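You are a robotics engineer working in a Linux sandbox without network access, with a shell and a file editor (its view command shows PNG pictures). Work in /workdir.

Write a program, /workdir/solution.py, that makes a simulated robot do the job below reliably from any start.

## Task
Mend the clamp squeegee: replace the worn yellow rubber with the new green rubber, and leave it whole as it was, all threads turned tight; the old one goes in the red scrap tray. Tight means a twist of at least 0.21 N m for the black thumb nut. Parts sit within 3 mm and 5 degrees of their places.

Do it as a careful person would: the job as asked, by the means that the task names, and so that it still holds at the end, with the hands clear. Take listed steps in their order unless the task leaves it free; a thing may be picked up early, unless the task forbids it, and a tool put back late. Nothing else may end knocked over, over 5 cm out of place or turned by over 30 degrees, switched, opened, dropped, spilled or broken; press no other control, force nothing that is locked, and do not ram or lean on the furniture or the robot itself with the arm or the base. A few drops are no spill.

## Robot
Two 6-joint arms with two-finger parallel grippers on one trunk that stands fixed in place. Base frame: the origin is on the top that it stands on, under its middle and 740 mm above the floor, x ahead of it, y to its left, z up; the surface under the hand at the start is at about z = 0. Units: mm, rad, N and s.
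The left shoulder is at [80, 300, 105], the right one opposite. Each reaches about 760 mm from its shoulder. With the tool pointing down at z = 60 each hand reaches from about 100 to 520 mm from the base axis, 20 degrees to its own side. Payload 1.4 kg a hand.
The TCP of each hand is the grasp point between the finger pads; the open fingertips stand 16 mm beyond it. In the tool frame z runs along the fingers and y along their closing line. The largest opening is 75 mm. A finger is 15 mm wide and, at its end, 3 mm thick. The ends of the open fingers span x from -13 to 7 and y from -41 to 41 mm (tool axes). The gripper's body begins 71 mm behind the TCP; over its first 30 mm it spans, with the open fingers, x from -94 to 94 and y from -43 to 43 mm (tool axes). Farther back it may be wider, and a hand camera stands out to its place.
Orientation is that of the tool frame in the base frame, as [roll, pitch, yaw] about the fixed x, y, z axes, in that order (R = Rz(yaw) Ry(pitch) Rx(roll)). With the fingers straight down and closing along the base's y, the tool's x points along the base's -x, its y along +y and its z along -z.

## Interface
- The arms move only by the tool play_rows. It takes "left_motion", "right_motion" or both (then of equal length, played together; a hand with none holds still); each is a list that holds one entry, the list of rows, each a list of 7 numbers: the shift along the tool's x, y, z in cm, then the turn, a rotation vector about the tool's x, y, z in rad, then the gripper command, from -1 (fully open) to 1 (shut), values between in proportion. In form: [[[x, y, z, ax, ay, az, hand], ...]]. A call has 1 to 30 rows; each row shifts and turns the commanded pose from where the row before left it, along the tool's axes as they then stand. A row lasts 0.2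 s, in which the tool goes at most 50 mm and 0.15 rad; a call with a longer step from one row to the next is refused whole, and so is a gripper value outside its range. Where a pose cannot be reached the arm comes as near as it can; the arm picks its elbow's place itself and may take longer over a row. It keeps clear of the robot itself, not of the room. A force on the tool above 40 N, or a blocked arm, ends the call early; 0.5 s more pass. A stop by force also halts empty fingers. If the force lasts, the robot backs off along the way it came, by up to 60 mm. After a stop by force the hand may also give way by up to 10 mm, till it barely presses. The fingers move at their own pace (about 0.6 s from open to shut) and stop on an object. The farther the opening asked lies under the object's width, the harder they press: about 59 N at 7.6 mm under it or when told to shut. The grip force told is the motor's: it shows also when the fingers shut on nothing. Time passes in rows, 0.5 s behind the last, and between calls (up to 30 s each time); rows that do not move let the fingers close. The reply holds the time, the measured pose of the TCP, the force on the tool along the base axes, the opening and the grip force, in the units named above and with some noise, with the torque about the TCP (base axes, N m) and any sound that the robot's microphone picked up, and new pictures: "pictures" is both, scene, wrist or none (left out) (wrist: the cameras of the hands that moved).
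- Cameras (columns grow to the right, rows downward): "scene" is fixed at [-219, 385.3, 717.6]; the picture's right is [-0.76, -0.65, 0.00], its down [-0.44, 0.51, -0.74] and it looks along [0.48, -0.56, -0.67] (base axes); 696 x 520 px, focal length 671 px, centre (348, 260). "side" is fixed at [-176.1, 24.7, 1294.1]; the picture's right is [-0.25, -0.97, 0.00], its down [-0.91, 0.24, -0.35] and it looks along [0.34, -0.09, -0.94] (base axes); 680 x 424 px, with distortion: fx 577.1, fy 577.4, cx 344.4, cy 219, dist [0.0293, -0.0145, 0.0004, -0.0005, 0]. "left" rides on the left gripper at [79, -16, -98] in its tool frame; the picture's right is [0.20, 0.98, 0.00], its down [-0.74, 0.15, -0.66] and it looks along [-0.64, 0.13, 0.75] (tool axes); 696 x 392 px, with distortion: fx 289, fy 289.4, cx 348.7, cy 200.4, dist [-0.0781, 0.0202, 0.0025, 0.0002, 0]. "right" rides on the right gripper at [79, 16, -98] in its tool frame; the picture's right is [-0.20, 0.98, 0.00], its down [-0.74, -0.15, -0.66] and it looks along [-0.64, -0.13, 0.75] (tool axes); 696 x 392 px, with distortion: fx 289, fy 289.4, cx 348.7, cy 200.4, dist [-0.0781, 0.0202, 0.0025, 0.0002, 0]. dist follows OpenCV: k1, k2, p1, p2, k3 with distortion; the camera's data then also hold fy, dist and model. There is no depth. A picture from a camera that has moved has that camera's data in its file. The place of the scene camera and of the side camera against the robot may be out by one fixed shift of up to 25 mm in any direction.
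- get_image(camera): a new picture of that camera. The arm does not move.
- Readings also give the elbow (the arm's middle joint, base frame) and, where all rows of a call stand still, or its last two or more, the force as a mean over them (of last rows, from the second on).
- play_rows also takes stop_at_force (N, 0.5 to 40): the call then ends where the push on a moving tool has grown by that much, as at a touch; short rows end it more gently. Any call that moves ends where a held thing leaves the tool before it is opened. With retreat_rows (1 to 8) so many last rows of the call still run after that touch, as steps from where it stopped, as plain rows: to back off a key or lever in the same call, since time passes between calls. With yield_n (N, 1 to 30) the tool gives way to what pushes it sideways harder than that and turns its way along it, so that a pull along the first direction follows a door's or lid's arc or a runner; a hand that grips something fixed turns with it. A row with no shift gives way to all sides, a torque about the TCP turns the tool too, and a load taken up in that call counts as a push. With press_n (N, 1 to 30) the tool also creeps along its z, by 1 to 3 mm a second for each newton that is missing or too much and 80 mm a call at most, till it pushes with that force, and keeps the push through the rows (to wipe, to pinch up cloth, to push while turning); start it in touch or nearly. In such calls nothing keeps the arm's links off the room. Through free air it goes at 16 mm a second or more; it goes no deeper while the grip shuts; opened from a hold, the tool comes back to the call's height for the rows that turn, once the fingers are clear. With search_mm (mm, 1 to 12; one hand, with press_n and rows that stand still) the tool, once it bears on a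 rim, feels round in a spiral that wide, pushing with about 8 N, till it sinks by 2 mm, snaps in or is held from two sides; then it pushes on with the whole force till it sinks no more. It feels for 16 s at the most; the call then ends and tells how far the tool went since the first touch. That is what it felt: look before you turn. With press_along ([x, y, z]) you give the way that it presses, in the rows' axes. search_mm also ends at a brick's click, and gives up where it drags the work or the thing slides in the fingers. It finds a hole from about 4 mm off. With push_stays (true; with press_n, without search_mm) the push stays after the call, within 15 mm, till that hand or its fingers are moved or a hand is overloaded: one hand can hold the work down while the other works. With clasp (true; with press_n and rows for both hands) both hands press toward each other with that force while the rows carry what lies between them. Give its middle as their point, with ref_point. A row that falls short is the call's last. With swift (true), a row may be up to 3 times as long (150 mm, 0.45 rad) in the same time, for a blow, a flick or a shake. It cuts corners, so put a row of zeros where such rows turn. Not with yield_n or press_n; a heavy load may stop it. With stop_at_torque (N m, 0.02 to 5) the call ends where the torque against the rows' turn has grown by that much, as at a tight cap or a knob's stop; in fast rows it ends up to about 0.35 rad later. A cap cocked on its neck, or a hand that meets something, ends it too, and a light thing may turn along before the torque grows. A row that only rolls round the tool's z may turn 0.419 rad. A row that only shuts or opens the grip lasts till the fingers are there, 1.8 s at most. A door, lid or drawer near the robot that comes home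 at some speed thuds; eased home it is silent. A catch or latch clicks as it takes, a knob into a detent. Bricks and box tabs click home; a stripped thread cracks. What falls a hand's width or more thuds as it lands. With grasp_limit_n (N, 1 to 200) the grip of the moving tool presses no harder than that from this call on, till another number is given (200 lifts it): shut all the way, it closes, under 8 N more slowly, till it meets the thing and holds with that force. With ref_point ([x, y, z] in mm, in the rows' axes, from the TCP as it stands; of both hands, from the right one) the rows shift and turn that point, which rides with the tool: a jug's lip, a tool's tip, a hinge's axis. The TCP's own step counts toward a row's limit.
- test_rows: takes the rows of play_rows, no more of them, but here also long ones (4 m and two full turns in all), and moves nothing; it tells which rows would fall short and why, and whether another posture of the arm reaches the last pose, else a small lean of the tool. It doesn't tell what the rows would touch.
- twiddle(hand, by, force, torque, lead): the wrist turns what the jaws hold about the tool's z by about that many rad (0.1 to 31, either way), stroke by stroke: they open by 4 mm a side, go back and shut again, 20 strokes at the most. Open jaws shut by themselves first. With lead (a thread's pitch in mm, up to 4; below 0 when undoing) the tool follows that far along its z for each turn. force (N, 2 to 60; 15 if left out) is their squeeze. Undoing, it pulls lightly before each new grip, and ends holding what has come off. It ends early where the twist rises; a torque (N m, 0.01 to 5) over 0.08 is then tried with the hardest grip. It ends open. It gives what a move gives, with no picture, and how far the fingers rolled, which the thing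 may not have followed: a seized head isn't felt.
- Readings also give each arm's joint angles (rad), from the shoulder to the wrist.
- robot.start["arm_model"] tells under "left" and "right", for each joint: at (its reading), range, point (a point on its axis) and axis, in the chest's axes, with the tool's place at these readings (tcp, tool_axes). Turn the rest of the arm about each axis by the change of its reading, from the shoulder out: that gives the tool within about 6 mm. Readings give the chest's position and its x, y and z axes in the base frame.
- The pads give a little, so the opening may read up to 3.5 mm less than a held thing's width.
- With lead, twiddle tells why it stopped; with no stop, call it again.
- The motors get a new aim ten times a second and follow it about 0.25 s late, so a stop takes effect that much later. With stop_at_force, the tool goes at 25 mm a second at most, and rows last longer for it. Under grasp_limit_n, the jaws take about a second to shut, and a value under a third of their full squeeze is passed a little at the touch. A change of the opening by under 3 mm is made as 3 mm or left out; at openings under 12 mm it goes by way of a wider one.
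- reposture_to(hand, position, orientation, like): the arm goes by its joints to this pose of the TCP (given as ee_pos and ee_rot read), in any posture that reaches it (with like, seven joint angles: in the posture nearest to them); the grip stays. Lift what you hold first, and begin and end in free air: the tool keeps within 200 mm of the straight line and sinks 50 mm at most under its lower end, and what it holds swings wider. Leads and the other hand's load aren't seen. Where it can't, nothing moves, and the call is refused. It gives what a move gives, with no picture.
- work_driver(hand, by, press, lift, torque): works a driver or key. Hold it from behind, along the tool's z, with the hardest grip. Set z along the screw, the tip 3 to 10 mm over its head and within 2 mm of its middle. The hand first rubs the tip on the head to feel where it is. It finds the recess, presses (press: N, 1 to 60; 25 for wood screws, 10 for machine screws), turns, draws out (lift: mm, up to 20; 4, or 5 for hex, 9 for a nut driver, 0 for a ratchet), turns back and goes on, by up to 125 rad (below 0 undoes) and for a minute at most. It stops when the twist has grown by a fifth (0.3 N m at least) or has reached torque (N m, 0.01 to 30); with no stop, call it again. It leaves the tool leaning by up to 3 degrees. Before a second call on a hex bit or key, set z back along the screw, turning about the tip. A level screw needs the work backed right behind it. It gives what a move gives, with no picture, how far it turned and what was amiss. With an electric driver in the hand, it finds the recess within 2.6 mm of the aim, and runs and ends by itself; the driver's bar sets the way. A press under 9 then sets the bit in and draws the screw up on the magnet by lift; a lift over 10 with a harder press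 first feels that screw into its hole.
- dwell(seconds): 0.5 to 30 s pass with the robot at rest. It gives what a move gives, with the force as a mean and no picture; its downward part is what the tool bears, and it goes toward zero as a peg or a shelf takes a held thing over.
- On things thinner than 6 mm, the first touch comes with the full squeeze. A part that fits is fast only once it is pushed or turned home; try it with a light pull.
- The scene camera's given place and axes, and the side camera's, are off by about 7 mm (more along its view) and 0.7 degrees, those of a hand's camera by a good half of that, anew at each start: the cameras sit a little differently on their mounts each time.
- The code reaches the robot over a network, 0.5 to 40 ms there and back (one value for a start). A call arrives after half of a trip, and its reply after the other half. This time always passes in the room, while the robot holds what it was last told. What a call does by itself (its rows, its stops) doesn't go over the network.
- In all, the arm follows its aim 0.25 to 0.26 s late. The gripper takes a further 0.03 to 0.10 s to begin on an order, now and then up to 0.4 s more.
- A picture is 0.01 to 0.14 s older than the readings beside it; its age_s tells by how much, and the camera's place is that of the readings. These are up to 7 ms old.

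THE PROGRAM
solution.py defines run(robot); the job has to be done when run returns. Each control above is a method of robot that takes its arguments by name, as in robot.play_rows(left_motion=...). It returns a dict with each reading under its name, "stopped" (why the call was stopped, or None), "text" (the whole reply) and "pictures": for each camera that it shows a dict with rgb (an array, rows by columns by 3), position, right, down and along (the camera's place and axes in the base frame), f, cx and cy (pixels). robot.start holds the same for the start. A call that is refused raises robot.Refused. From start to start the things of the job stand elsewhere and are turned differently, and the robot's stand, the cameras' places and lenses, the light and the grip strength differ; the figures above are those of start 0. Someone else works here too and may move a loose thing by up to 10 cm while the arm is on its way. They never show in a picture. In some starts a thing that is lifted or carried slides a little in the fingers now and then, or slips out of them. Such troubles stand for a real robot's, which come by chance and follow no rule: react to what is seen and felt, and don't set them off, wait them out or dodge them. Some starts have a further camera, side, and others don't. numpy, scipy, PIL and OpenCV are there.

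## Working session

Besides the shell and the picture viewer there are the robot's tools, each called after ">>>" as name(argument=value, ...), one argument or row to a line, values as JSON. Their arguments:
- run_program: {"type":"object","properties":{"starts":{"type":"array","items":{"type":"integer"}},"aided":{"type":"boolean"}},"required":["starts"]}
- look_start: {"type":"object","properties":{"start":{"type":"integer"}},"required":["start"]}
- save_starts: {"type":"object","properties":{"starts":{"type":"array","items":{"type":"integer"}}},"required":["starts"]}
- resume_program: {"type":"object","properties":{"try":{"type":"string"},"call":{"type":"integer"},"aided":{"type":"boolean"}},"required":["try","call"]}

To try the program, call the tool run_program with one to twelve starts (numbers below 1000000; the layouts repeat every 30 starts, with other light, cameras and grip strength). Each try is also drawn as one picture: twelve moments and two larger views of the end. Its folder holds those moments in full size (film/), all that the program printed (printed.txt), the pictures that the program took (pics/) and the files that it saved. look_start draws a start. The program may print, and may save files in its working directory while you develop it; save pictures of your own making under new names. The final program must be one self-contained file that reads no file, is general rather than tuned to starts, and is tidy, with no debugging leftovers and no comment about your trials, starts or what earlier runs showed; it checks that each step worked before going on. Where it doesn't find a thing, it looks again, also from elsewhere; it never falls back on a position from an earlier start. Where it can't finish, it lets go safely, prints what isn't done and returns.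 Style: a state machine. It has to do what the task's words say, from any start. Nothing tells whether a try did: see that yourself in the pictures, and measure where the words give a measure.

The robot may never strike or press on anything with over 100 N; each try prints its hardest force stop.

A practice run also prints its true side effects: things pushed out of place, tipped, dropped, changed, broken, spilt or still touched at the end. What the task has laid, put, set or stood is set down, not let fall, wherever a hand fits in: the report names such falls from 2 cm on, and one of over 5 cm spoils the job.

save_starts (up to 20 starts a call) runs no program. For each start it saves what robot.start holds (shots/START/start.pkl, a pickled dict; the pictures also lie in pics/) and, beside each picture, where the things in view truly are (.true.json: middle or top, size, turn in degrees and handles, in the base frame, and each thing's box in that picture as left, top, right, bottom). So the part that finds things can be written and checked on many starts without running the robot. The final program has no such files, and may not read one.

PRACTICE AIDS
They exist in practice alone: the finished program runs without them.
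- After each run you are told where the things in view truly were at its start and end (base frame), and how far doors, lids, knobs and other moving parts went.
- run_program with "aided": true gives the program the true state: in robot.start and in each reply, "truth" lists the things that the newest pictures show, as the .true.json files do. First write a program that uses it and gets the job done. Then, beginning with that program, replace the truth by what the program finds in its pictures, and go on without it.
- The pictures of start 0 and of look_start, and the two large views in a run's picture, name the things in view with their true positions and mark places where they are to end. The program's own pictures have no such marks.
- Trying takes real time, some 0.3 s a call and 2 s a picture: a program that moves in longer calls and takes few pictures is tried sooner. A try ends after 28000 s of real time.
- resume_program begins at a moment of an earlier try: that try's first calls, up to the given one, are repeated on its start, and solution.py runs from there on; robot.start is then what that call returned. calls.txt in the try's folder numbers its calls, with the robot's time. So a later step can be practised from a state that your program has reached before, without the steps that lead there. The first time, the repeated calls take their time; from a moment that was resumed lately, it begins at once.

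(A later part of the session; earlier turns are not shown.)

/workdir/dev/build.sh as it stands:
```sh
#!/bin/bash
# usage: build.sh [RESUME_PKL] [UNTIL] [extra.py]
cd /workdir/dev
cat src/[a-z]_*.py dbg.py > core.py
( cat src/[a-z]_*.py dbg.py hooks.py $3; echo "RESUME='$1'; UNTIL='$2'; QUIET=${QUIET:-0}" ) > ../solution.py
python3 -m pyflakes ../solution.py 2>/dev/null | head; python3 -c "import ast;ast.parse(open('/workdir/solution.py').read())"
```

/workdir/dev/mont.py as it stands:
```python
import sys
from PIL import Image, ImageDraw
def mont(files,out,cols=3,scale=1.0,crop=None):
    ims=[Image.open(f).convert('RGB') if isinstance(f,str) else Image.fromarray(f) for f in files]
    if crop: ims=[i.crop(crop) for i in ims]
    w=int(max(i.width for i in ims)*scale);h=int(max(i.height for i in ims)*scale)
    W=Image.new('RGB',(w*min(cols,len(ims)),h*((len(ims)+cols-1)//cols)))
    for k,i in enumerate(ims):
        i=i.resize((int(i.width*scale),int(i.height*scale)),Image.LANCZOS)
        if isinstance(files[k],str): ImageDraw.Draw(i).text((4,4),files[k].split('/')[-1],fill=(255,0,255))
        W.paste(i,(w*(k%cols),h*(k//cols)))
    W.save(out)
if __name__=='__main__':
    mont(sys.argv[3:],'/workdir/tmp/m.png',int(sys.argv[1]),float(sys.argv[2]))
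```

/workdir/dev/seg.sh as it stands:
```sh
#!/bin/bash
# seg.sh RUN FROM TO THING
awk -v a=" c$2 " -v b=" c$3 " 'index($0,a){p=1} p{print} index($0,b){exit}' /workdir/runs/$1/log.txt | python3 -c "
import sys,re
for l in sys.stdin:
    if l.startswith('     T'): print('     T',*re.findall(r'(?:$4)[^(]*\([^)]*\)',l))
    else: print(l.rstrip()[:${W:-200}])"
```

```bash
cd /workdir; W=210 dev/seg.sh 019_start8 163 200 new
```

```text
365 c163 r find/travel (-72.3 14.9 124.3 | -0.2 0.2 35.5) d (-1.7 1.8 -0.7 | -0.2 0.2 0.2) F [-1.5 -1.3 -0.5] Mz 0.04 w 75.1 0.1
  #0 (-72.6 13.0 124.1 | -1.1 0.4 35.6) B:0.97 H:0.94 T:1.00 new:0.98 bar:0.79 n0:1.00 n1:0.00! s17
     T new (-21 325 22 y90 t0)
  #1 try n1:0.88 (-101.1 97.6 24.9 | upside 180)
378 c164 r withdraw/travel (28.8 -165.1 119.0 | 1.3 1.8 -1.9) d (0.7 -1.2 0.3 | 0.1 -0.2 -0.4) F [-1.7  0.5  0. ] Mz 0.02 w 75.1 0.0
380 c165 l pick/travel (-15.2 325.3 78.4 | -0.0 0.9 -0.0) d (-0.9 -0.7 -1.6 | -0.0 0.9 0.1) F [ 1.1 -0.7  0.2] Mz -0.01 w 65.0 0.0
  #2 (-11.1 325.8 79.6 | -0.4 0.8 0.3) B:1.00 H:0.89 new:1.00 s9
     T new (-21 325 22 y90 t0)
384 c166 l pick/align (-12.8 324.8 55.9 | 0.0 -0.1 -0.1) d (1.8 -0.3 0.4 | 0.0 -0.1 -0.0) F [-0.2  0.6  0.2] Mz -0.03 w 65.0 0.0
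  #3 (-13.1 323.9 55.7 | -0.1 -0.0 -0.2) B:0.98 new:1.00 s3
     T new (-21 325 22 y90 t0)
387 c167 l pick/align (-13.4 325.4 33.6 | 0.0 -0.0 0.2) d (1.3 0.2 0.1 | 0.0 -0.0 0.3) F [ 0.3 -0.7 -0.5] Mz -0.01 w 65.0 0.1
  #4 (-13.7 325.6 33.8 | 0.1 0.0 0.1) B:0.99 new:1.00 s1
     T new (-21 325 22 y90 t0)
389 c168 l fetch/pick (-14.4 325.9 33.7 | 0.1 0.2 0.3) d (-0.2 0.3 -0.0 | 0.0 0.2 0.2) F [-0.4 -0.   0.2] Mz -0.02 w 48.4 18.2
  #5 (-14.2 325.4 34.0 | 0.1 0.1 0.2) B:0.99 new:0.92 s2 load(-20.0 335.6 17.2 | 0.0 -0.2 89.9) in(-20.2 -10.8 -0.3 | -0.1 -0.1 179.8) H(-0.6 0.1 0.0 | 0.0 0.0 0.1)
     T new (-21 326 22 y90 t0)
391 c169 l carry/lift (-14.0 324.2 41.9 | -0.1 -0.2 -0.1) d (0.0 -0.9 -0.0 | -0.1 -0.1 0.0) F [-0.1  0.4 -2.1] Mz 0.0 w 48.4 18.2
  #6 (-13.7 324.8 41.8 | -0.0 -0.2 0.1) B:0.99 new:0.91 s1 load(-19.4 335.0 25.0 | -0.4 -0.2 89.8) in(-20.2 -10.8 -0.2 | -0.2 -0.3 179.7) H(-0.6 0.1 0.0 | 0.0 0.0 0.1)
     T new (-20 325 29 y90 t0)
396 c170 l park/carry (-125.5 229.0 44.6 | -0.5 -0.1 -89.8) d (0.1 -0.5 -3.1 | -0.3 -0.3 -0.1) F [ 0.6 -1.5 -1. ] Mz 0.04 w 48.4 18.6
  #7 (-123.0 231.6 42.7 | -0.8 0.2 -89.7) B:0.99 new:0.90 n1:0.96 s7 load(-113.1 237.5 25.9 | 0.0 0.2 0.0) in(-20.1 -10.8 -0.2 | -0.2 -0.6 179.7) H(-0.6 0.1 0.0 | 0.0 0.0 0.1)
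     T new (-124 238 30 y0 t1)
398 c171 l park/set_down (-126.2 229.1 32.7 | -0.7 0.1 -89.7) d (-0.0 -1.2 -0.0 | -0.1 -0.1 0.0) F [ 0.4  0.9 -0.3] Mz 0.02 w 48.4 18.0
399 c172 l park/set_down (-126.6 229.0 26.4 | -0.7 -0.0 -89.7) d (0.1 -1.7 3.7 | -0.1 -0.2 -0.0) F [-0.1  0.7  3.9] Mz 0.05 w 48.4 18.7
  #8 (-126.7 228.7 26.5 | -0.6 0.0 -89.8) B:0.90 new:0.92 n1:0.00 s0 load(-116.8 234.6 9.7 | -0.0 0.2 -0.0) in(-20.1 -10.8 -0.1 | -0.0 -0.4 179.8) H(-0.6 0.1 0.0 | 0.0 0.0 0.1)
     T new (-127 237 14 y0 t0)
401 c173 l set_down/release (-126.5 229.2 26.8 | -0.6 0.1 -89.7) d (-0.4 -1.5 4.0 | -0.1 -0.1 0.1) F [ 0.1 -0.   0.1] Mz 0.01 w 64.4 0.0
403 c174 l release/travel (-126.5 227.9 81.6 | 0.3 0.1 -89.7) d (0.9 -1.5 1.6 | 0.3 0.1 0.0) F [ 0.6 -0.2 -0.2] Mz 0.0 w 64.4 0.0
  #9 (-127.0 227.8 81.0 | 0.3 0.1 -89.8) B:1.00 new:1.00 n1:0.50 s1
     T new (-127 237 14 y0 t0)
407 c175 l withdraw/travel (49.2 432.8 114.6 | 0.6 1.5 -1.0) d (0.1 2.4 2.0 | 0.1 -0.4 0.2) F [-1.1 -0.2 -0.4] Mz -0.01 w 64.4 0.0
411 c176 r pick/travel (-127.6 231.1 84.0 | -0.4 -0.1 90.5) d (1.3 0.9 4.0 | -0.4 -0.1 0.5) F [ 0.6 -1.6  0.2] Mz -0.02 w 64.1 0.0
  #10 (-127.2 229.9 80.5 | -0.4 0.5 90.4) B:0.99 new:0.97 s7
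     T new (-127 237 14 y0 t0)
415 c177 r pick/align (-126.9 229.4 43.0 | 0.5 0.2 89.8) d (-1.5 0.3 -4.5 | 0.5 0.2 -0.2) F [ 0.6  0.7 -0.3] Mz 0.01 w 64.1 0.0
  #11 (-127.2 229.4 42.7 | 0.4 0.3 89.9) B:0.94 new:0.95 s2
     T new (-127 237 14 y0 t0)
419 c178 r pick/align (-126.3 229.6 27.4 | -0.1 -0.0 89.9) d (-1.6 -0.4 1.9 | -0.1 -0.0 -0.1) F [-0.1 -1.2 -0.5] Mz -0.02 w 64.1 0.0
  #12 (-125.6 229.5 27.4 | -0.1 -0.1 89.9) B:0.97 new:0.95 s1
     T new (-127 237 14 y0 t0)
422 c179 r pick/align (-127.1 230.1 25.8 | -0.1 -0.1 89.9) d (-1.0 0.3 0.3 | -0.1 -0.1 -0.1) F [-1.1 -1.  -0.3] Mz 0.0 w 64.1 0.0
  #13 (-127.4 230.4 25.8 | -0.2 -0.1 90.0) B:0.98 new:0.97 s1
     T new (-127 237 14 y0 t0)
424 c180 r pick_to_fit/pick (-127.9 231.2 26.2 | -0.3 -0.1 90.1) d (0.3 0.7 0.6 | -0.2 -0.1 0.1) F [-0.3 -0.6 -0.1] Mz 0.01 w 48.4 19.2
  #14 (-127.2 230.6 25.8 | -0.3 -0.0 89.9) B:0.99 new:0.92 s2 load(-117.0 236.2 8.8 | 0.1 -0.0 -0.0) in(0.1 0.6 -0.5 | 0.0 0.2 0.0) H(-0.6 0.1 0.0 | 0.0 0.0 0.1)
     T new (-128 237 14 y0 t0)
426 c181 r carry/lift (-126.1 231.4 35.2 | -0.3 -0.2 89.9) d (1.0 -0.4 1.0 | -0.2 -0.2 0.0) F [ 0.1 -0.8 -1.5] Mz -0.02 w 48.1 18.8
  #15 (-126.5 231.8 35.1 | -0.3 -0.2 89.9) B:1.00 new:0.88 s0 load(-116.4 237.5 18.4 | 0.4 -0.0 0.1) in(0.1 0.6 -0.3 | 0.2 0.3 0.1) H(-0.6 0.1 0.0 | 0.0 0.0 0.1)
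     T new (-127 238 23 y0 t0)
433 c183 r thread_strip/carry (-56.7 -43.0 48.9 | -0.1 0.6 90.1) d (-2.4 1.0 -2.0 | 0.2 0.4 0.1) F [ 0.2  0.2 -1.2] Mz 0.01 w 48.1 19.8
  #16 (-56.7 -40.5 51.5 | -0.3 0.2 90.4) B:0.98 H:0.83 new:0.78 s6 load(-46.6 -34.9 34.6 | -0.1 -0.1 0.5) in(0.1 0.6 -0.4 | 0.1 0.2 0.1) H(-0.5 -0.3 0.0 | -0.0 0.0 0.1)
     T new (-57 -34 39 y0 t0)
  #17 (-56.7 -40.5 51.6 | -0.3 0.2 90.4) B:1.00 H:0.84 new:0.78 s0 load(-46.5 -34.8 34.7 | -0.1 -0.1 0.4) in(0.1 0.6 -0.4 | 0.1 0.2 0.1) H(-0.3 -0.2 0.0 | -0.0 0.0 0.0)
     T new (-57 -34 39 y0 t0)
436 c184 r thread_strip/carry (-10.5 -3.2 71.5 | -0.2 -0.2 89.9) d (2.6 -0.1 -0.4 | 0.1 -0.2 -0.0) F [-0.6 -0.1 -0.7] Mz 0.02 w 48.1 19.5
  #18 (-9.6 -4.3 71.9 | -0.2 -0.4 89.7) B:0.99 H:0.88 new:0.75 n0:1.00 n1:0.88 s2 load(0.6 1.5 54.8 | 0.5 0.1 -0.2) in(0.1 0.7 -0.6 | 0.1 0.2 0.1) H(-0.3 -0.3 0.0 | -0.0 0.0 0.1)
     T new (-10 2 59 y0 t0)
440 c185 r thread_strip/align (-10.6 -5.2 67.0 | 0.2 0.1 89.8) d (0.7 0.2 -1.1 | 0.5 0.0 -0.1) F [ 0.4  0.  -0.7] Mz -0.02 w 48.1 19.5
  #19 (-10.9 -4.6 66.7 | 0.3 0.1 89.9) B:0.99 H:0.86 new:0.78 n0:1.00 n1:0.62 s1 load(-0.9 1.1 49.5 | 0.0 0.5 -0.0) in(0.1 0.8 -0.6 | 0.1 0.2 0.1) H(-0.3 -0.3 0.0 | -0.0 0.0 0.0)
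     T new (-12 1 54 y0 t0)
443 c186 r thread_strip/align (-11.0 -6.7 68.0 | -0.1 -0.0 89.7) d (-0.7 0.5 -0.1 | 0.1 -0.1 -0.3) F [-0.6 -1.3 -0.9] Mz -0.02 w 48.1 18.7
  #20 (-11.2 -6.7 68.3 | -0.1 0.0 89.7) B:0.99 H:0.83 new:0.78 n0:1.00 n1:0.00 s1 load(-1.1 -1.0 51.2 | 0.1 0.1 -0.2) in(0.1 0.7 -0.7 | 0.1 0.2 0.1) H(-0.3 -0.3 0.0 | -0.0 0.0 0.0)
     T new (-12 -1 56 y0 t0)
446 c187 r thread_strip/align (-10.7 -6.0 67.6 | -0.3 0.1 89.9) d (-0.0 0.3 -0.5 | -0.1 -0.1 -0.0) F [-0.4 -0.6 -1.8] Mz -0.02 w 48.1 20.0
  #21 (-10.9 -5.8 67.5 | -0.3 0.1 89.9) B:0.97 H:0.81 new:0.78 n0:1.00 n1:0.00 s0 load(-0.7 -0.1 50.4 | 0.0 -0.1 0.0) in(0.1 0.8 -0.7 | 0.1 0.2 0.1) H(-0.3 -0.3 0.0 | -0.0 0.0 0.0)
     T new (-11 0 55 y0 t0)
449 c188 r fit_strip/thread_strip (-10.0 -5.2 55.5 | -0.3 0.1 89.8) d (0.9 -0.4 -0.6 | -0.1 -0.0 -0.1) F [ 0.2 -0.7 -0.4] Mz 0.03 w 48.1 19.2
  #22 (-10.0 -5.3 55.6 | -0.3 0.1 89.9) B:0.97 H:0.85 new:0.80 n0:1.00 n1:0.00 s1 load(0.2 0.5 38.5 | -0.0 -0.1 -0.0) in(0.1 0.8 -0.7 | 0.1 0.3 0.1) H(-0.2 -0.3 0.0 | -0.0 0.0 0.0)
     T new (-11 1 43 y0 t0)
453 c189 r fit_strip (-10.1 -6.4 33.6 | -0.4 0.1 89.9) d (-0.3 -0.3 3.5 | -0.2 -0.0 -0.0) F [0.2 0.8 3.4] Mz 0.01 w 48.1 19.4
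  #23 (-10.1 -6.3 33.9 | -0.4 0.0 89.9) B:0.99 H:0.93 new:0.73 n0:1.00 s1 load(0.1 -0.4 16.9 | -0.0 0.0 -0.0) in(0.1 0.9 -0.6 | -0.0 0.4 0.1) H(-0.3 -0.3 0.0 | -0.0 0.0 0.0)
     T new (-10 0 22 y0 t0)
454 c190 r fit_strip/release (-10.5 -5.9 34.2 | -0.3 0.0 90.0) d (0.1 0.1 3.8 | -0.1 -0.0 0.1) F [-0.1  0.2  0.2] Mz 0.03 w 64.1 0.1
457 c191 r release/travel (-9.5 -6.3 81.5 | -0.2 -0.2 89.8) d (-0.4 -0.9 1.5 | -0.2 -0.2 -0.1) F [-0.2 -0.9 -1.3] Mz -0.03 w 64.1 0.2
  #24 (-9.6 -5.9 81.3 | -0.2 -0.2 89.8) B:0.98 H:0.90 new:0.83 n0:1.00 s1
     T new (-10 0 22 y0 t0)
===== FIT_BAR call 191
```

```bash
cd /workdir/dev; ./build.sh; tail -1 ../solution.py
```

```text
RESUME=''; UNTIL=''; QUIET=0
```

>>> run_program(
  starts=[39,40,42,30,31,33,41,14,15,16,17,18],
  aided=true,
)

```text
start 39: the program ran to its end; ended at 456 s after 187 calls; force stops 0; side effects: none; picture: runs/020_start39/film.png
truly, at the start (base frame, mm): new green rubber middle [291.0, 209.0, 22.0], turned 4.0 degrees; clamp bar middle [334.0, -114.0, 32.0], turned -86.0 degrees; black thumb nut middle [330.0, -54.0, 46.0], turned -86.0 degrees; black thumb nut middle [338.0, -174.0, 46.0], turned -86.0 degrees; worn yellow rubber middle [324.0, -115.0, 21.0], turned -86.0 degrees; red scrap tray top [333.0, -385.0, 13.0], turned 4.0 degrees; red scrap tray middle [333.0, -385.0, 20.0], turned 4.0 degrees; squeegee handle middle [371.0, -111.0, 28.0], turned -86.0 degrees; squeegee board middle [314.0, -116.0, 9.0], turned -86.0 degrees; squeegee leaflet middle [578.0, -2.0, 133.0], turned -90.0 degrees
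truly, at the end (base frame, mm): new green rubber middle [291.0, 208.0, 22.0], turned 4.0 degrees; clamp bar middle [326.0, -280.0, 15.0], turned -176.0 degrees; black thumb nut middle [264.0, -108.0, 17.0], turned -68.0 degrees; black thumb nut middle [267.0, -166.0, 17.0], turned -60.0 degrees; worn yellow rubber middle [323.0, -115.0, 22.0], turned -86.0 degrees; red scrap tray top [333.0, -385.0, 13.0], turned 4.0 degrees; red scrap tray middle [333.0, -385.0, 20.0], turned 4.0 degrees; squeegee handle middle [370.0, -111.0, 28.0], turned -86.0 degrees; squeegee board middle [314.0, -116.0, 9.0], turned -86.0 degrees; squeegee leaflet middle [578.0, -2.0, 133.0], turned -90.0 degrees
c151 Setback (lay the worn rubber in the scrap tray): the worn rubber is not where it was
c155 Setback (lay the worn rubber in the scrap tray): the worn rubber is not where it was
c159 Setback (lay the worn rubber in the scrap tray): the worn rubber is not where it was
c163 Setback (lay the worn rubber in the scrap tray): the worn rubber is not where it was
c167 Setback (lay the worn rubber in the scrap tray): the worn rubber is not where it was
c171 Setback (lay the worn rubber in the scrap tray): the worn rubber is not where it was
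c175 Setback (lay the worn rubber in the scrap tray): the worn rubber is not where it was
c179 Setback (lay the worn rubber in the scrap tray): the worn rubber is not where it was
c183 Setback (lay the worn rubber in the scrap tray): the worn rubber is not where it was
c187 Not done: lay the worn rubber in the scrap tray; put the new rubber on the studs; put the clamp bar back; start the right nut; start the left nut; tighten the left nut; tighten the right nut; check the mended squeegee
c187 END FAILED {'SCRAP_OLD': 9}

start 40: the program ran to its end; ended at 855 s after 369 calls; force stops 0; side effects: none; picture: runs/020_start40/film.png
truly, at the start (base frame, mm): new green rubber middle [260.0, 222.0, 22.0], turned 5.0 degrees; clamp bar middle [305.0, -100.0, 32.0], turned -85.0 degrees; black thumb nut middle [301.0, -40.0, 46.0], turned -85.0 degrees; black thumb nut middle [310.0, -160.0, 46.0], turned -85.0 degrees; worn yellow rubber middle [295.0, -101.0, 21.0], turned -85.0 degrees; red scrap tray top [307.0, -371.0, 13.0], turned 5.0 degrees; red scrap tray middle [307.0, -371.0, 20.0], turned 5.0 degrees; squeegee handle middle [343.0, -97.0, 28.0], turned -85.0 degrees; squeegee board middle [285.0, -102.0, 9.0], turned -85.0 degrees; squeegee leaflet middle [556.0, -84.0, 133.0], turned -88.0 degrees
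truly, at the end (base frame, mm): new green rubber middle [296.0, -99.0, 21.0], turned -86.0 degrees; clamp bar middle [305.0, -99.0, 32.0], turned -86.0 degrees; black thumb nut middle [301.0, -39.0, 46.0], turned 1.0 degrees; black thumb nut middle [309.0, -159.0, 46.0], turned -3.0 degrees; worn yellow rubber middle [306.0, -372.0, 18.0], turned -176.0 degrees; red scrap tray top [307.0, -371.0, 13.0], turned 5.0 degrees; red scrap tray middle [307.0, -371.0, 20.0], turned 5.0 degrees; squeegee handle middle [343.0, -97.0, 28.0], turned -86.0 degrees; squeegee board middle [285.0, -102.0, 9.0], turned -85.0 degrees; squeegee leaflet middle [556.0, -84.0, 133.0], turned -88.0 degrees
c296 The left nut is tight at 0.37 N m.
c360 The right nut is tight at 0.35 N m.
c369 The squeegee is mended.
c369 END DONE {}

start 42: the program ran to its end; ended at 832 s after 366 calls; force stops 0; side effects: none; picture: runs/020_start42/film.png
truly, at the start (base frame, mm): new green rubber middle [262.0, 221.0, 22.0], turned 6.0 degrees; clamp bar middle [314.0, -101.0, 32.0], turned -84.0 degrees; black thumb nut middle [308.0, -41.0, 46.0], turned -84.0 degrees; black thumb nut middle [320.0, -161.0, 46.0], turned -84.0 degrees; worn yellow rubber middle [304.0, -102.0, 21.0], turned -84.0 degrees; red scrap tray top [320.0, -372.0, 13.0], turned 6.0 degrees; red scrap tray middle [320.0, -372.0, 20.0], turned 6.0 degrees; squeegee handle middle [351.0, -97.0, 28.0], turned -84.0 degrees; squeegee board middle [294.0, -103.0, 9.0], turned -84.0 degrees; squeegee leaflet middle [576.0, -57.0, 133.0], turned -85.0 degrees
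truly, at the end (base frame, mm): new green rubber middle [303.0, -101.0, 21.0], turned -85.0 degrees; clamp bar middle [314.0, -100.0, 32.0], turned -85.0 degrees; black thumb nut middle [308.0, -40.0, 46.0], turned -4.0 degrees; black thumb nut middle [319.0, -160.0, 46.0], turned -5.0 degrees; worn yellow rubber middle [320.0, -372.0, 18.0], turned -175.0 degrees; red scrap tray top [320.0, -372.0, 13.0], turned 6.0 degrees; red scrap tray middle [320.0, -372.0, 20.0], turned 6.0 degrees; squeegee handle middle [351.0, -97.0, 28.0], turned -85.0 degrees; squeegee board middle [294.0, -103.0, 9.0], turned -84.0 degrees; squeegee leaflet middle [576.0, -57.0, 133.0], turned -85.0 degrees
c296 The left nut is tight at 0.49 N m.
c357 The right nut is tight at 0.41 N m.
c366 The squeegee is mended.
c366 END DONE {}

start 30: the program ran to its end; ended at 831 s after 362 calls; force stops 0; side effects: none; picture: runs/020_start30/film.png
truly, at the start (base frame, mm): new green rubber middle [296.0, 210.0, 22.0], turned -2.0 degrees; clamp bar middle [306.0, -115.0, 32.0], turned -92.0 degrees; black thumb nut middle [308.0, -55.0, 46.0], turned -92.0 degrees; black thumb nut middle [304.0, -175.0, 46.0], turned -92.0 degrees; worn yellow rubber middle [296.0, -115.0, 21.0], turned -92.0 degrees; red scrap tray top [277.0, -384.0, 13.0], turned -2.0 degrees; red scrap tray middle [277.0, -384.0, 20.0], turned -2.0 degrees; squeegee handle middle [343.0, -116.0, 28.0], turned -92.0 degrees; squeegee board middle [286.0, -115.0, 9.0], turned -92.0 degrees; squeegee leaflet middle [543.0, -64.0, 133.0], turned -91.0 degrees
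truly, at the end (base frame, mm): new green rubber middle [295.0, -115.0, 21.0], turned -92.0 degrees; clamp bar middle [306.0, -116.0, 32.0], turned -92.0 degrees; black thumb nut middle [307.0, -56.0, 46.0], turned -7.0 degrees; black thumb nut middle [303.0, -175.0, 46.0], turned -18.0 degrees; worn yellow rubber middle [277.0, -385.0, 18.0], turned 178.0 degrees; red scrap tray top [277.0, -385.0, 13.0], turned -2.0 degrees; red scrap tray middle [277.0, -385.0, 20.0], turned -2.0 degrees; squeegee handle middle [343.0, -117.0, 28.0], turned -92.0 degrees; squeegee board middle [286.0, -115.0, 9.0], turned -92.0 degrees; squeegee leaflet middle [543.0, -64.0, 133.0], turned -91.0 degrees
c291 The left nut is tight at 0.40 N m.
c353 The right nut is tight at 0.40 N m.
c362 The squeegee is mended.
c362 END DONE {}

start 31: the program ran to its end; ended at 858 s after 370 calls; force stops 0; side effects: none; picture: runs/020_start31/film.png
truly, at the start (base frame, mm): new green rubber middle [308.0, 170.0, 22.0], turned -5.0 degrees; clamp bar middle [299.0, -156.0, 32.0], turned -95.0 degrees; black thumb nut middle [305.0, -96.0, 46.0], turned -95.0 degrees; black thumb nut middle [294.0, -215.0, 46.0], turned -95.0 degrees; worn yellow rubber middle [289.0, -155.0, 21.0], turned -95.0 degrees; red scrap tray top [255.0, -423.0, 13.0], turned -5.0 degrees; squeegee handle middle [337.0, -159.0, 28.0], turned -95.0 degrees; squeegee leaflet middle [562.0, -199.0, 133.0], turned -97.0 degrees; red scrap tray middle [255.0, -423.0, 20.0], turned -5.0 degrees; squeegee board middle [279.0, -154.0, 9.0], turned -95.0 degrees
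truly, at the end (base frame, mm): new green rubber middle [289.0, -155.0, 21.0], turned -96.0 degrees; clamp bar middle [299.0, -156.0, 32.0], turned -96.0 degrees; black thumb nut middle [305.0, -96.0, 46.0], turned 6.0 degrees; black thumb nut middle [293.0, -215.0, 46.0], turned -5.0 degrees; worn yellow rubber middle [256.0, -423.0, 18.0], turned 174.0 degrees; red scrap tray top [255.0, -423.0, 13.0], turned -5.0 degrees; squeegee handle middle [336.0, -159.0, 28.0], turned -96.0 degrees; squeegee leaflet middle [562.0, -199.0, 133.0], turned -97.0 degrees; red scrap tray middle [255.0, -423.0, 20.0], turned -5.0 degrees; squeegee board middle [279.0, -154.0, 9.0], turned -95.0 degrees
c303 The left nut is tight at 0.37 N m.
c361 The right nut is tight at 0.37 N m.
c370 The squeegee is mended.
c370 END DONE {}

start 33: the program ran to its end; ended at 873 s after 379 calls; force stops 0; side effects: none; picture: runs/020_start33/film.png
truly, at the start (base frame, mm): new green rubber middle [291.0, 215.0, 22.0], turned 5.0 degrees; clamp bar middle [342.0, -107.0, 32.0], turned -85.0 degrees; black thumb nut middle [336.0, -47.0, 46.0], turned -85.0 degrees; black thumb nut middle [348.0, -166.0, 46.0], turned -85.0 degrees; worn yellow rubber middle [332.0, -108.0, 21.0], turned -85.0 degrees; red scrap tray top [348.0, -377.0, 13.0], turned 5.0 degrees; red scrap tray middle [348.0, -377.0, 20.0], turned 5.0 degrees; squeegee handle middle [380.0, -103.0, 28.0], turned -85.0 degrees; squeegee board middle [322.0, -109.0, 9.0], turned -85.0 degrees; squeegee leaflet middle [604.0, -110.0, 133.0], turned -85.0 degrees
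truly, at the end (base frame, mm): new green rubber middle [332.0, -106.0, 21.0], turned -85.0 degrees; clamp bar middle [343.0, -105.0, 32.0], turned -85.0 degrees; black thumb nut middle [337.0, -46.0, 46.0], turned -4.0 degrees; black thumb nut middle [347.0, -165.0, 46.0], turned -23.0 degrees; worn yellow rubber middle [347.0, -377.0, 18.0], turned -175.0 degrees; red scrap tray top [348.0, -378.0, 13.0], turned 5.0 degrees; red scrap tray middle [348.0, -378.0, 20.0], turned 5.0 degrees; squeegee handle middle [379.0, -102.0, 28.0], turned -85.0 degrees; squeegee board middle [322.0, -109.0, 9.0], turned -85.0 degrees; squeegee leaflet middle [604.0, -110.0, 133.0], turned -85.0 degrees
c152 Setback (lay the worn rubber in the scrap tray): the scrap tray is not where it was
c305 The left nut is tight at 0.36 N m.
c370 The right nut is tight at 0.42 N m.
c379 The squeegee is mended.
c379 END DONE {'SCRAP_OLD': 1}

start 41: the program ran to its end; ended at 934 s after 400 calls; force stops 0; side effects: none; picture: runs/020_start41/film.png
truly, at the start (base frame, mm): new green rubber middle [311.0, 245.0, 22.0], turned 6.0 degrees; clamp bar middle [366.0, -76.0, 32.0], turned -84.0 degrees; black thumb nut middle [359.0, -16.0, 46.0], turned -84.0 degrees; black thumb nut middle [372.0, -136.0, 46.0], turned -84.0 degrees; worn yellow rubber middle [356.0, -77.0, 21.0], turned -84.0 degrees; red scrap tray top [374.0, -347.0, 13.0], turned 6.0 degrees; red scrap tray middle [374.0, -347.0, 20.0], turned 6.0 degrees; squeegee handle middle [403.0, -72.0, 28.0], turned -84.0 degrees; squeegee board middle [346.0, -78.0, 9.0], turned -84.0 degrees; squeegee leaflet middle [616.0, -77.0, 133.0], turned -87.0 degrees
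truly, at the end (base frame, mm): new green rubber middle [356.0, -76.0, 21.0], turned -84.0 degrees; clamp bar middle [367.0, -76.0, 32.0], turned -84.0 degrees; black thumb nut middle [360.0, -15.0, 46.0], turned -49.0 degrees; black thumb nut middle [371.0, -135.0, 46.0], turned -6.0 degrees; worn yellow rubber middle [374.0, -346.0, 18.0], turned -174.0 degrees; red scrap tray top [374.0, -347.0, 13.0], turned 6.0 degrees; red scrap tray middle [374.0, -347.0, 20.0], turned 6.0 degrees; squeegee handle middle [403.0, -71.0, 28.0], turned -85.0 degrees; squeegee board middle [346.0, -78.0, 9.0], turned -84.0 degrees; squeegee leaflet middle [616.0, -77.0, 133.0], turned -87.0 degrees
c210 Setback (put the clamp bar back): the right arm stopped in row 5 (right hand): the held thing left the tool; the commanded pose is now the measured one
c328 The left nut is tight at 0.40 N m.
c391 The right nut is tight at 0.35 N m.
c400 The squeegee is mended.
c400 END DONE {'FIT_BAR': 1}

start 14: the program ran to its end; ended at 877 s after 372 calls; force stops 0; side effects: none; picture: runs/020_start14/film.png
truly, at the start (base frame, mm): new green rubber middle [307.0, 221.0, 22.0], turned 2.0 degrees; clamp bar middle [338.0, -103.0, 32.0], turned -88.0 degrees; black thumb nut middle [336.0, -43.0, 46.0], turned -88.0 degrees; black thumb nut middle [340.0, -163.0, 46.0], turned -88.0 degrees; worn yellow rubber middle [328.0, -104.0, 21.0], turned -88.0 degrees; red scrap tray top [328.0, -374.0, 13.0], turned 2.0 degrees; red scrap tray middle [328.0, -374.0, 20.0], turned 2.0 degrees; squeegee handle middle [376.0, -102.0, 28.0], turned -88.0 degrees; squeegee board middle [318.0, -104.0, 9.0], turned -88.0 degrees; squeegee leaflet middle [587.0, -125.0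, 133.0], turned -88.0 degrees
truly, at the end (base frame, mm): new green rubber middle [327.0, -104.0, 21.0], turned -88.0 degrees; clamp bar middle [337.0, -103.0, 32.0], turned -88.0 degrees; black thumb nut middle [336.0, -43.0, 46.0], turned -9.0 degrees; black thumb nut middle [340.0, -163.0, 46.0], turned -13.0 degrees; worn yellow rubber middle [327.0, -376.0, 18.0], turned -178.0 degrees; red scrap tray top [328.0, -374.0, 13.0], turned 2.0 degrees; red scrap tray middle [328.0, -374.0, 20.0], turned 2.0 degrees; squeegee handle middle [375.0, -102.0, 28.0], turned -88.0 degrees; squeegee board middle [318.0, -104.0, 9.0], turned -88.0 degrees; squeegee leaflet middle [587.0, -125.0, 133.0], turned -88.0 degrees
c176 Setback (put the new rubber on the studs): the right arm stopped in row 16 (right hand): the held thing left the tool; the commanded pose is now the measured one
c303 The left nut is tight at 0.36 N m.
c363 The right nut is tight at 0.45 N m.
c372 The squeegee is mended.
c372 END DONE {'FIT_NEW': 1}

start 15: the program ran to its end; ended at 858 s after 373 calls; force stops 0; side effects: none; picture: runs/020_start15/film.png
truly, at the start (base frame, mm): new green rubber middle [302.0, 222.0, 22.0], turned 5.0 degrees; clamp bar middle [348.0, -100.0, 32.0], turned -85.0 degrees; black thumb nut middle [343.0, -40.0, 46.0], turned -85.0 degrees; black thumb nut middle [353.0, -160.0, 46.0], turned -85.0 degrees; worn yellow rubber middle [338.0, -101.0, 21.0], turned -85.0 degrees; red scrap tray top [351.0, -371.0, 13.0], turned 5.0 degrees; red scrap tray middle [351.0, -371.0, 20.0], turned 5.0 degrees; squeegee handle middle [386.0, -97.0, 28.0], turned -85.0 degrees; squeegee board middle [328.0, -102.0, 9.0], turned -85.0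 degrees; squeegee leaflet middle [599.0, -101.0, 133.0], turned -90.0 degrees
truly, at the end (base frame, mm): new green rubber middle [339.0, -100.0, 21.0], turned -86.0 degrees; clamp bar middle [349.0, -99.0, 32.0], turned -86.0 degrees; black thumb nut middle [344.0, -40.0, 46.0], turned -6.0 degrees; black thumb nut middle [353.0, -160.0, 46.0], turned -4.0 degrees; worn yellow rubber middle [351.0, -372.0, 18.0], turned -176.0 degrees; red scrap tray top [351.0, -371.0, 13.0], turned 5.0 degrees; red scrap tray middle [351.0, -371.0, 20.0], turned 5.0 degrees; squeegee handle middle [386.0, -97.0, 28.0], turned -86.0 degrees; squeegee board middle [328.0, -102.0, 9.0], turned -85.0 degrees; squeegee leaflet middle [599.0, -101.0, 133.0], turned -90.0 degrees
c302 The left nut is tight at 0.47 N m.
c364 The right nut is tight at 0.36 N m.
c373 The squeegee is mended.
c373 END DONE {}

start 16: the program ran to its end; ended at 907 s after 383 calls; force stops 0; side effects: none; picture: runs/020_start16/film.png
truly, at the start (base frame, mm): new green rubber middle [324.0, 234.0, 22.0], turned 3.0 degrees; clamp bar middle [358.0, -90.0, 32.0], turned -87.0 degrees; black thumb nut middle [355.0, -30.0, 46.0], turned -87.0 degrees; black thumb nut middle [361.0, -150.0, 46.0], turned -87.0 degrees; worn yellow rubber middle [348.0, -91.0, 21.0], turned -87.0 degrees; red scrap tray top [350.0, -361.0, 13.0], turned 3.0 degrees; red scrap tray middle [350.0, -361.0, 20.0], turned 3.0 degrees; squeegee handle middle [395.0, -89.0, 28.0], turned -87.0 degrees; squeegee board middle [338.0, -91.0, 9.0], turned -87.0 degrees; squeegee leaflet middle [606.0, -103.0, 133.0], turned -91.0 degrees
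truly, at the end (base frame, mm): new green rubber middle [349.0, -91.0, 21.0], turned -88.0 degrees; clamp bar middle [358.0, -90.0, 32.0], turned -88.0 degrees; black thumb nut middle [356.0, -30.0, 46.0], turned -13.0 degrees; black thumb nut middle [360.0, -150.0, 46.0], turned -15.0 degrees; worn yellow rubber middle [349.0, -361.0, 18.0], turned -178.0 degrees; red scrap tray top [350.0, -361.0, 13.0], turned 3.0 degrees; red scrap tray middle [350.0, -361.0, 20.0], turned 3.0 degrees; squeegee handle middle [395.0, -89.0, 28.0], turned -88.0 degrees; squeegee board middle [338.0, -91.0, 9.0], turned -87.0 degrees; squeegee leaflet middle [606.0, -103.0, 133.0], turned -91.0 degrees
c157 Setback (lay the worn rubber in the scrap tray): the right arm stopped in row 9 (right hand): the held thing left the tool; the commanded pose is now the measured one
c307 The left nut is tight at 0.35 N m.
c374 The right nut is tight at 0.36 N m.
c383 The squeegee is mended.
c383 END DONE {'SCRAP_OLD': 1}

start 17: the program ran to its end; ended at 894 s after 268 calls; force stops 0; side effects: none; picture: runs/020_start17/film.png
truly, at the start (base frame, mm): new green rubber middle [292.0, 199.0, 22.0], turned -2.0 degrees; clamp bar middle [298.0, -127.0, 32.0], turned -92.0 degrees; black thumb nut middle [301.0, -67.0, 46.0], turned -92.0 degrees; black thumb nut middle [296.0, -187.0, 46.0], turned -92.0 degrees; worn yellow rubber middle [288.0, -126.0, 21.0], turned -92.0 degrees; red scrap tray top [267.0, -396.0, 13.0], turned -2.0 degrees; red scrap tray middle [267.0, -396.0, 20.0], turned -2.0 degrees; squeegee handle middle [336.0, -128.0, 28.0], turned -92.0 degrees; squeegee leaflet middle [545.0, -116.0, 133.0], turned -94.0 degrees; squeegee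 board middle [278.0, -126.0, 9.0], turned -92.0 degrees
truly, at the end (base frame, mm): new green rubber middle [292.0, 199.0, 22.0], turned -2.0 degrees; clamp bar middle [273.0, -290.0, 15.0], turned 177.0 degrees; black thumb nut middle [228.0, -111.0, 17.0], turned -68.0 degrees; black thumb nut middle [182.0, -189.0, 17.0], turned -58.0 degrees; worn yellow rubber middle [281.0, -138.0, 36.0], turned -95.0 degrees; red scrap tray top [267.0, -396.0, 13.0], turned -2.0 degrees; red scrap tray middle [267.0, -396.0, 20.0], turned -2.0 degrees; squeegee handle middle [335.0, -129.0, 28.0], turned -92.0 degrees; squeegee leaflet middle [545.0, -116.0, 133.0], turned -94.0 degrees; squeegee board middle [278.0, -126.0, 9.0], turned -92.0 degrees
c158 Setback (lay the worn rubber in the scrap tray): the right arm stopped in row 5 (right hand): the held thing left the tool; the commanded pose is now the measured one
c172 Setback (lay the worn rubber in the scrap tray): the worn rubber is not where it was
c185 Setback (lay the worn rubber in the scrap tray): the worn rubber is not where it was
c198 Setback (lay the worn rubber in the scrap tray): the worn rubber is not where it was
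c211 Setback (lay the worn rubber in the scrap tray): the worn rubber is not where it was
c224 Setback (lay the worn rubber in the scrap tray): the worn rubber is not where it was
c237 Setback (lay the worn rubber in the scrap tray): the worn rubber is not where it was
c251 Setback (lay the worn rubber in the scrap tray): the worn rubber is not where it was
c264 Setback (lay the worn rubber in the scrap tray): the worn rubber is not where it was
c268 Not done: lay the worn rubber in the scrap tray; put the new rubber on the studs; put the clamp bar back; start the right nut; start the left nut; tighten the left nut; tighten the right nut; check the mended squeegee
c268 END FAILED {'SCRAP_OLD': 9}

start 18: the program ran to its end; ended at 853 s after 379 calls; force stops 0; side effects: none; picture: runs/020_start18/film.png
truly, at the start (base frame, mm): new green rubber middle [295.0, 196.0, 22.0], turned 0.0 degrees; clamp bar middle [315.0, -129.0, 32.0], turned -90.0 degrees; black thumb nut middle [315.0, -69.0, 46.0], turned -90.0 degrees; black thumb nut middle [315.0, -189.0, 46.0], turned -90.0 degrees; worn yellow rubber middle [305.0, -129.0, 21.0], turned -90.0 degrees; red scrap tray top [296.0, -399.0, 13.0], turned 0.0 degrees; red scrap tray middle [296.0, -399.0, 20.0], turned 0.0 degrees; squeegee handle middle [353.0, -129.0, 28.0], turned -90.0 degrees; squeegee board middle [295.0, -129.0, 9.0], turned -90.0 degrees; squeegee leaflet middle [571.0, -79.0, 133.0], turned -92.0 degrees
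truly, at the end (base frame, mm): new green rubber middle [305.0, -128.0, 21.0], turned -91.0 degrees; clamp bar middle [315.0, -127.0, 32.0], turned -91.0 degrees; black thumb nut middle [315.0, -67.0, 46.0], turned -10.0 degrees; black thumb nut middle [315.0, -187.0, 46.0], turned -9.0 degrees; worn yellow rubber middle [296.0, -398.0, 18.0], turned 180.0 degrees; red scrap tray top [296.0, -399.0, 13.0], turned 0.0 degrees; red scrap tray middle [296.0, -399.0, 20.0], turned 0.0 degrees; squeegee handle middle [352.0, -128.0, 28.0], turned -90.0 degrees; squeegee board middle [295.0, -129.0, 9.0], turned -90.0 degrees; squeegee leaflet middle [571.0, -79.0, 133.0], turned -92.0 degrees
c306 The left nut is tight at 0.40 N m.
c370 The right nut is tight at 0.39 N m.
c379 The squeegee is mended.
c379 END DONE {}
```

```bash
cd /workdir; W=170 dev/seg.sh 020_start39 148 156 worn | grep -v "^     T"; echo; W=170 dev/seg.sh 020_start33 150 156 worn | grep -v "^     T"
```

```text
316 c148 r set_down/release (-24.6 -165.3 25.6 | 0.3 -0.4 -0.2) d (-1.1 0.1 3.5 | -0.0 -0.1 -0.1) F [0.4 0.1 0.4] Mz 0.01 w 43.6 0.0
318 c149 r release/travel (-23.9 -164.3 85.2 | -0.0 -0.5 0.0) d (-0.4 1.2 5.2 | -0.0 -0.5 0.1) F [0.9 0.  0.2] Mz 0.02 w 43.6 0.1
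  #36 (-24.2 -165.1 85.0 | -0.0 -0.4 -0.2) B:1.00 H:0.82 T:0.70 old:0.65 bar:1.00 n0:1.00 n1:0.00 s1
===== SCRAP_OLD call 149
320 c150 r find/travel (-21.5 -274.6 123.6 | -0.2 0.1 -21.5) d (-0.3 -3.2 -1.4 | -0.2 0.1 -0.3) F [-0.3  0.3 -1.4] Mz -0.03 w 74.5 0.2
  #37 (-19.4 -272.6 123.8 | 0.3 -0.1 -21.3) B:0.98 H:0.66 T:0.91 bar:1.00 s9
325 c151 r pick/travel (-10.2 -0.6 79.9 | -0.3 -0.1 90.4) d (4.2 -0.4 -0.1 | -0.3 -0.1 0.4) F [-0.7 -1.  -0.1] Mz -0.01 w 64.4 0.1
  #38 (-10.2 -5.2 78.9 | -0.2 0.9 90.1) B:1.00 H:0.92 old:0.27 n0:0.98 n1:1.00 s12
Setback (lay the worn rubber in the scrap tray): the worn rubber is not where it was
===== RECOVER call 151
329 c152 r empty_hand/open_and_rise (-10.8 -6.1 81.4 | -0.0 0.8 90.1) d (-1.0 0.6 1.4 | 0.2 -0.1 -0.0) F [ 0.6  0.8 -0.8] Mz 0.01 w 64.4 0.1
===== SCRAP_OLD call 152
332 c153 r find/travel (-20.4 -0.7 123.9 | 0.2 0.1 30.0) d (-0.8 -0.7 -1.1 | 0.2 0.1 0.0) F [-0.3 -0.2 -1.3] Mz -0.01 w 74.5 0.0
  #39 (-21.0 1.4 123.6 | -0.0 -0.0 30.4) B:0.98 H:0.89 T:0.95 old:0.76 new:0.99 bar:1.00 n0:0.80 n1:1.00 s9
335 c154 r find/travel (-22.3 -272.9 125.1 | 0.1 0.1 -21.1) d (-1.7 -1.9 0.1 | 0.1 0.1 0.1) F [-1.7  0.3 -0.5] Mz 0.01 w 74.5 0.0
  #40 (-19.9 -271.7 126.3 | 0.9 -0.4 -21.3) B:0.97 H:0.57 T:0.86 bar:1.00 s14
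340 c155 r pick/travel (-7.1 -2.8 81.1 | -0.6 -0.1 90.0) d (1.8 -3.2 1.1 | -0.6 -0.1 -0.1) F [ 0.6 -0.7  0. ] Mz 0.0 w 64.4 0.0
  #41 (-6.6 -7.6 80.3 | -0.4 0.8 89.9) B:1.00 H:0.92 old:0.28 n0:0.96 n1:1.00 s12
Setback (lay the worn rubber in the scrap tray): the worn rubber is not where it was
===== RECOVER call 155
344 c156 r empty_hand/open_and_rise (-8.0 -8.3 79.9 | -0.1 0.8 89.7) d (-0.8 1.5 -0.4 | 0.3 0.0 -0.2) F [-0.1 -0.7 -1. ] Mz -0.02 w 64.4 0.0

314 c150 r fetch/pick (-9.7 -6.0 33.3 | 0.2 -0.0 90.1) d (0.3 -0.2 -0.0 | 0.1 -0.1 0.0) F [-0.   0.2 -0.1] Mz 0.0 w 48.0 18.1
  #35 (-9.6 -6.0 33.3 | 0.1 -0.0 90.2) B:0.86 H:0.72 old:0.69 n0:1.00 n1:1.00 s2 load(0.1 -1.6 17.7 | -0.4 0.1 -0.0) in(-0.3 -0.7 0.9 | -0.4 -0.1 -0.2) H(-0.4 -1.4 0.0 | 
321 c151 r carry/lift (-10.2 -7.1 68.7 | 0.3 0.1 90.3) d (-0.8 0.4 -1.6 | 0.2 0.1 0.1) F [ 0.  0. -1.] Mz -0.01 w 48.0 17.9
  #36 (-10.3 -6.6 68.4 | 0.3 0.1 90.2) B:1.00 H:0.88 old:0.70 n0:1.00 n1:1.00 s3 load(-0.5 -2.3 52.6 | -0.3 0.2 -0.0) in(-0.1 -0.7 0.7 | -0.3 -0.1 -0.2) H(-0.3 -1.3 0.0 |
  #37 RISES [0.31 0.15] B:1.00 H:0.89 old:0.71 n0:1.00 n1:1.00
328 c152 r scrap_old/carry (-25.6 -272.0 46.1 | 0.6 -0.4 -0.0) d (-1.5 0.0 -0.6 | 0.5 -0.2 -0.2) F [ 0.1  0.9 -0.9] Mz 0.01 w 48.0 18.3
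  #38 (-22.7 -269.9 46.8 | 1.1 -1.1 0.3) B:0.99 H:0.81 T:0.35 old:0.91 bar:0.97 s12 load(-18.3 -279.4 31.4 | 0.7 1.1 -90.0) in(-0.2 -1.0 1.2 | -0.4 -0.0 -0.3) H(-0.3 -1.1
  #39 (-22.7 -270.0 46.8 | 1.2 -1.1 0.3) B:0.99 H:0.81 T:0.35 old:0.91 bar:1.00 s1 load(-18.5 -279.4 31.5 | 0.7 1.2 -90.0) in(-0.2 -1.0 1.3 | -0.4 0.0 -0.3) H(-0.3 -1.0 0
Setback (lay the worn rubber in the scrap tray): the scrap tray is not where it was
===== RECOVER call 152
340 c154 r park/carry (-109.7 141.5 44.4 | -0.2 -0.1 90.3) d (0.6 -0.1 -1.8 | -0.2 0.3 -0.0) F [ 0.4 -2.  -1.3] Mz 0.0 w 48.0 18.2
  #40 (-107.3 136.8 42.7 | -0.5 1.0 89.8) B:0.98 H:0.96 old:0.79 s10 load(-97.3 140.6 27.3 | -1.4 -0.6 -0.4) in(-0.2 -0.9 1.1 | -0.4 -0.1 -0.3) H(-0.2 -1.0 0.0 | -0.0 0.0
341 c155 r park/set_down (-110.2 139.6 30.5 | 0.1 -0.1 90.4) d (-1.1 0.4 -1.6 | 0.0 0.3 0.1) F [ 0.2  0.6 -0.6] Mz 0.01 w 48.0 18.2
343 c156 r park/set_down (-110.6 140.8 26.4 | -0.0 -0.4 90.5) d (0.1 0.8 4.3 | -0.1 0.0 0.2) F [0.1 0.8 4.5] Mz -0.03 w 48.0 18.3
```

```bash
cd /workdir; python3 dev/mont.py 2 1 runs/020_start39/fit/038.jpg runs/020_start39/fit/039.jpg runs/020_start33/fit/038.jpg runs/020_start33/fit/035.jpg
```

```text
(no output)
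```

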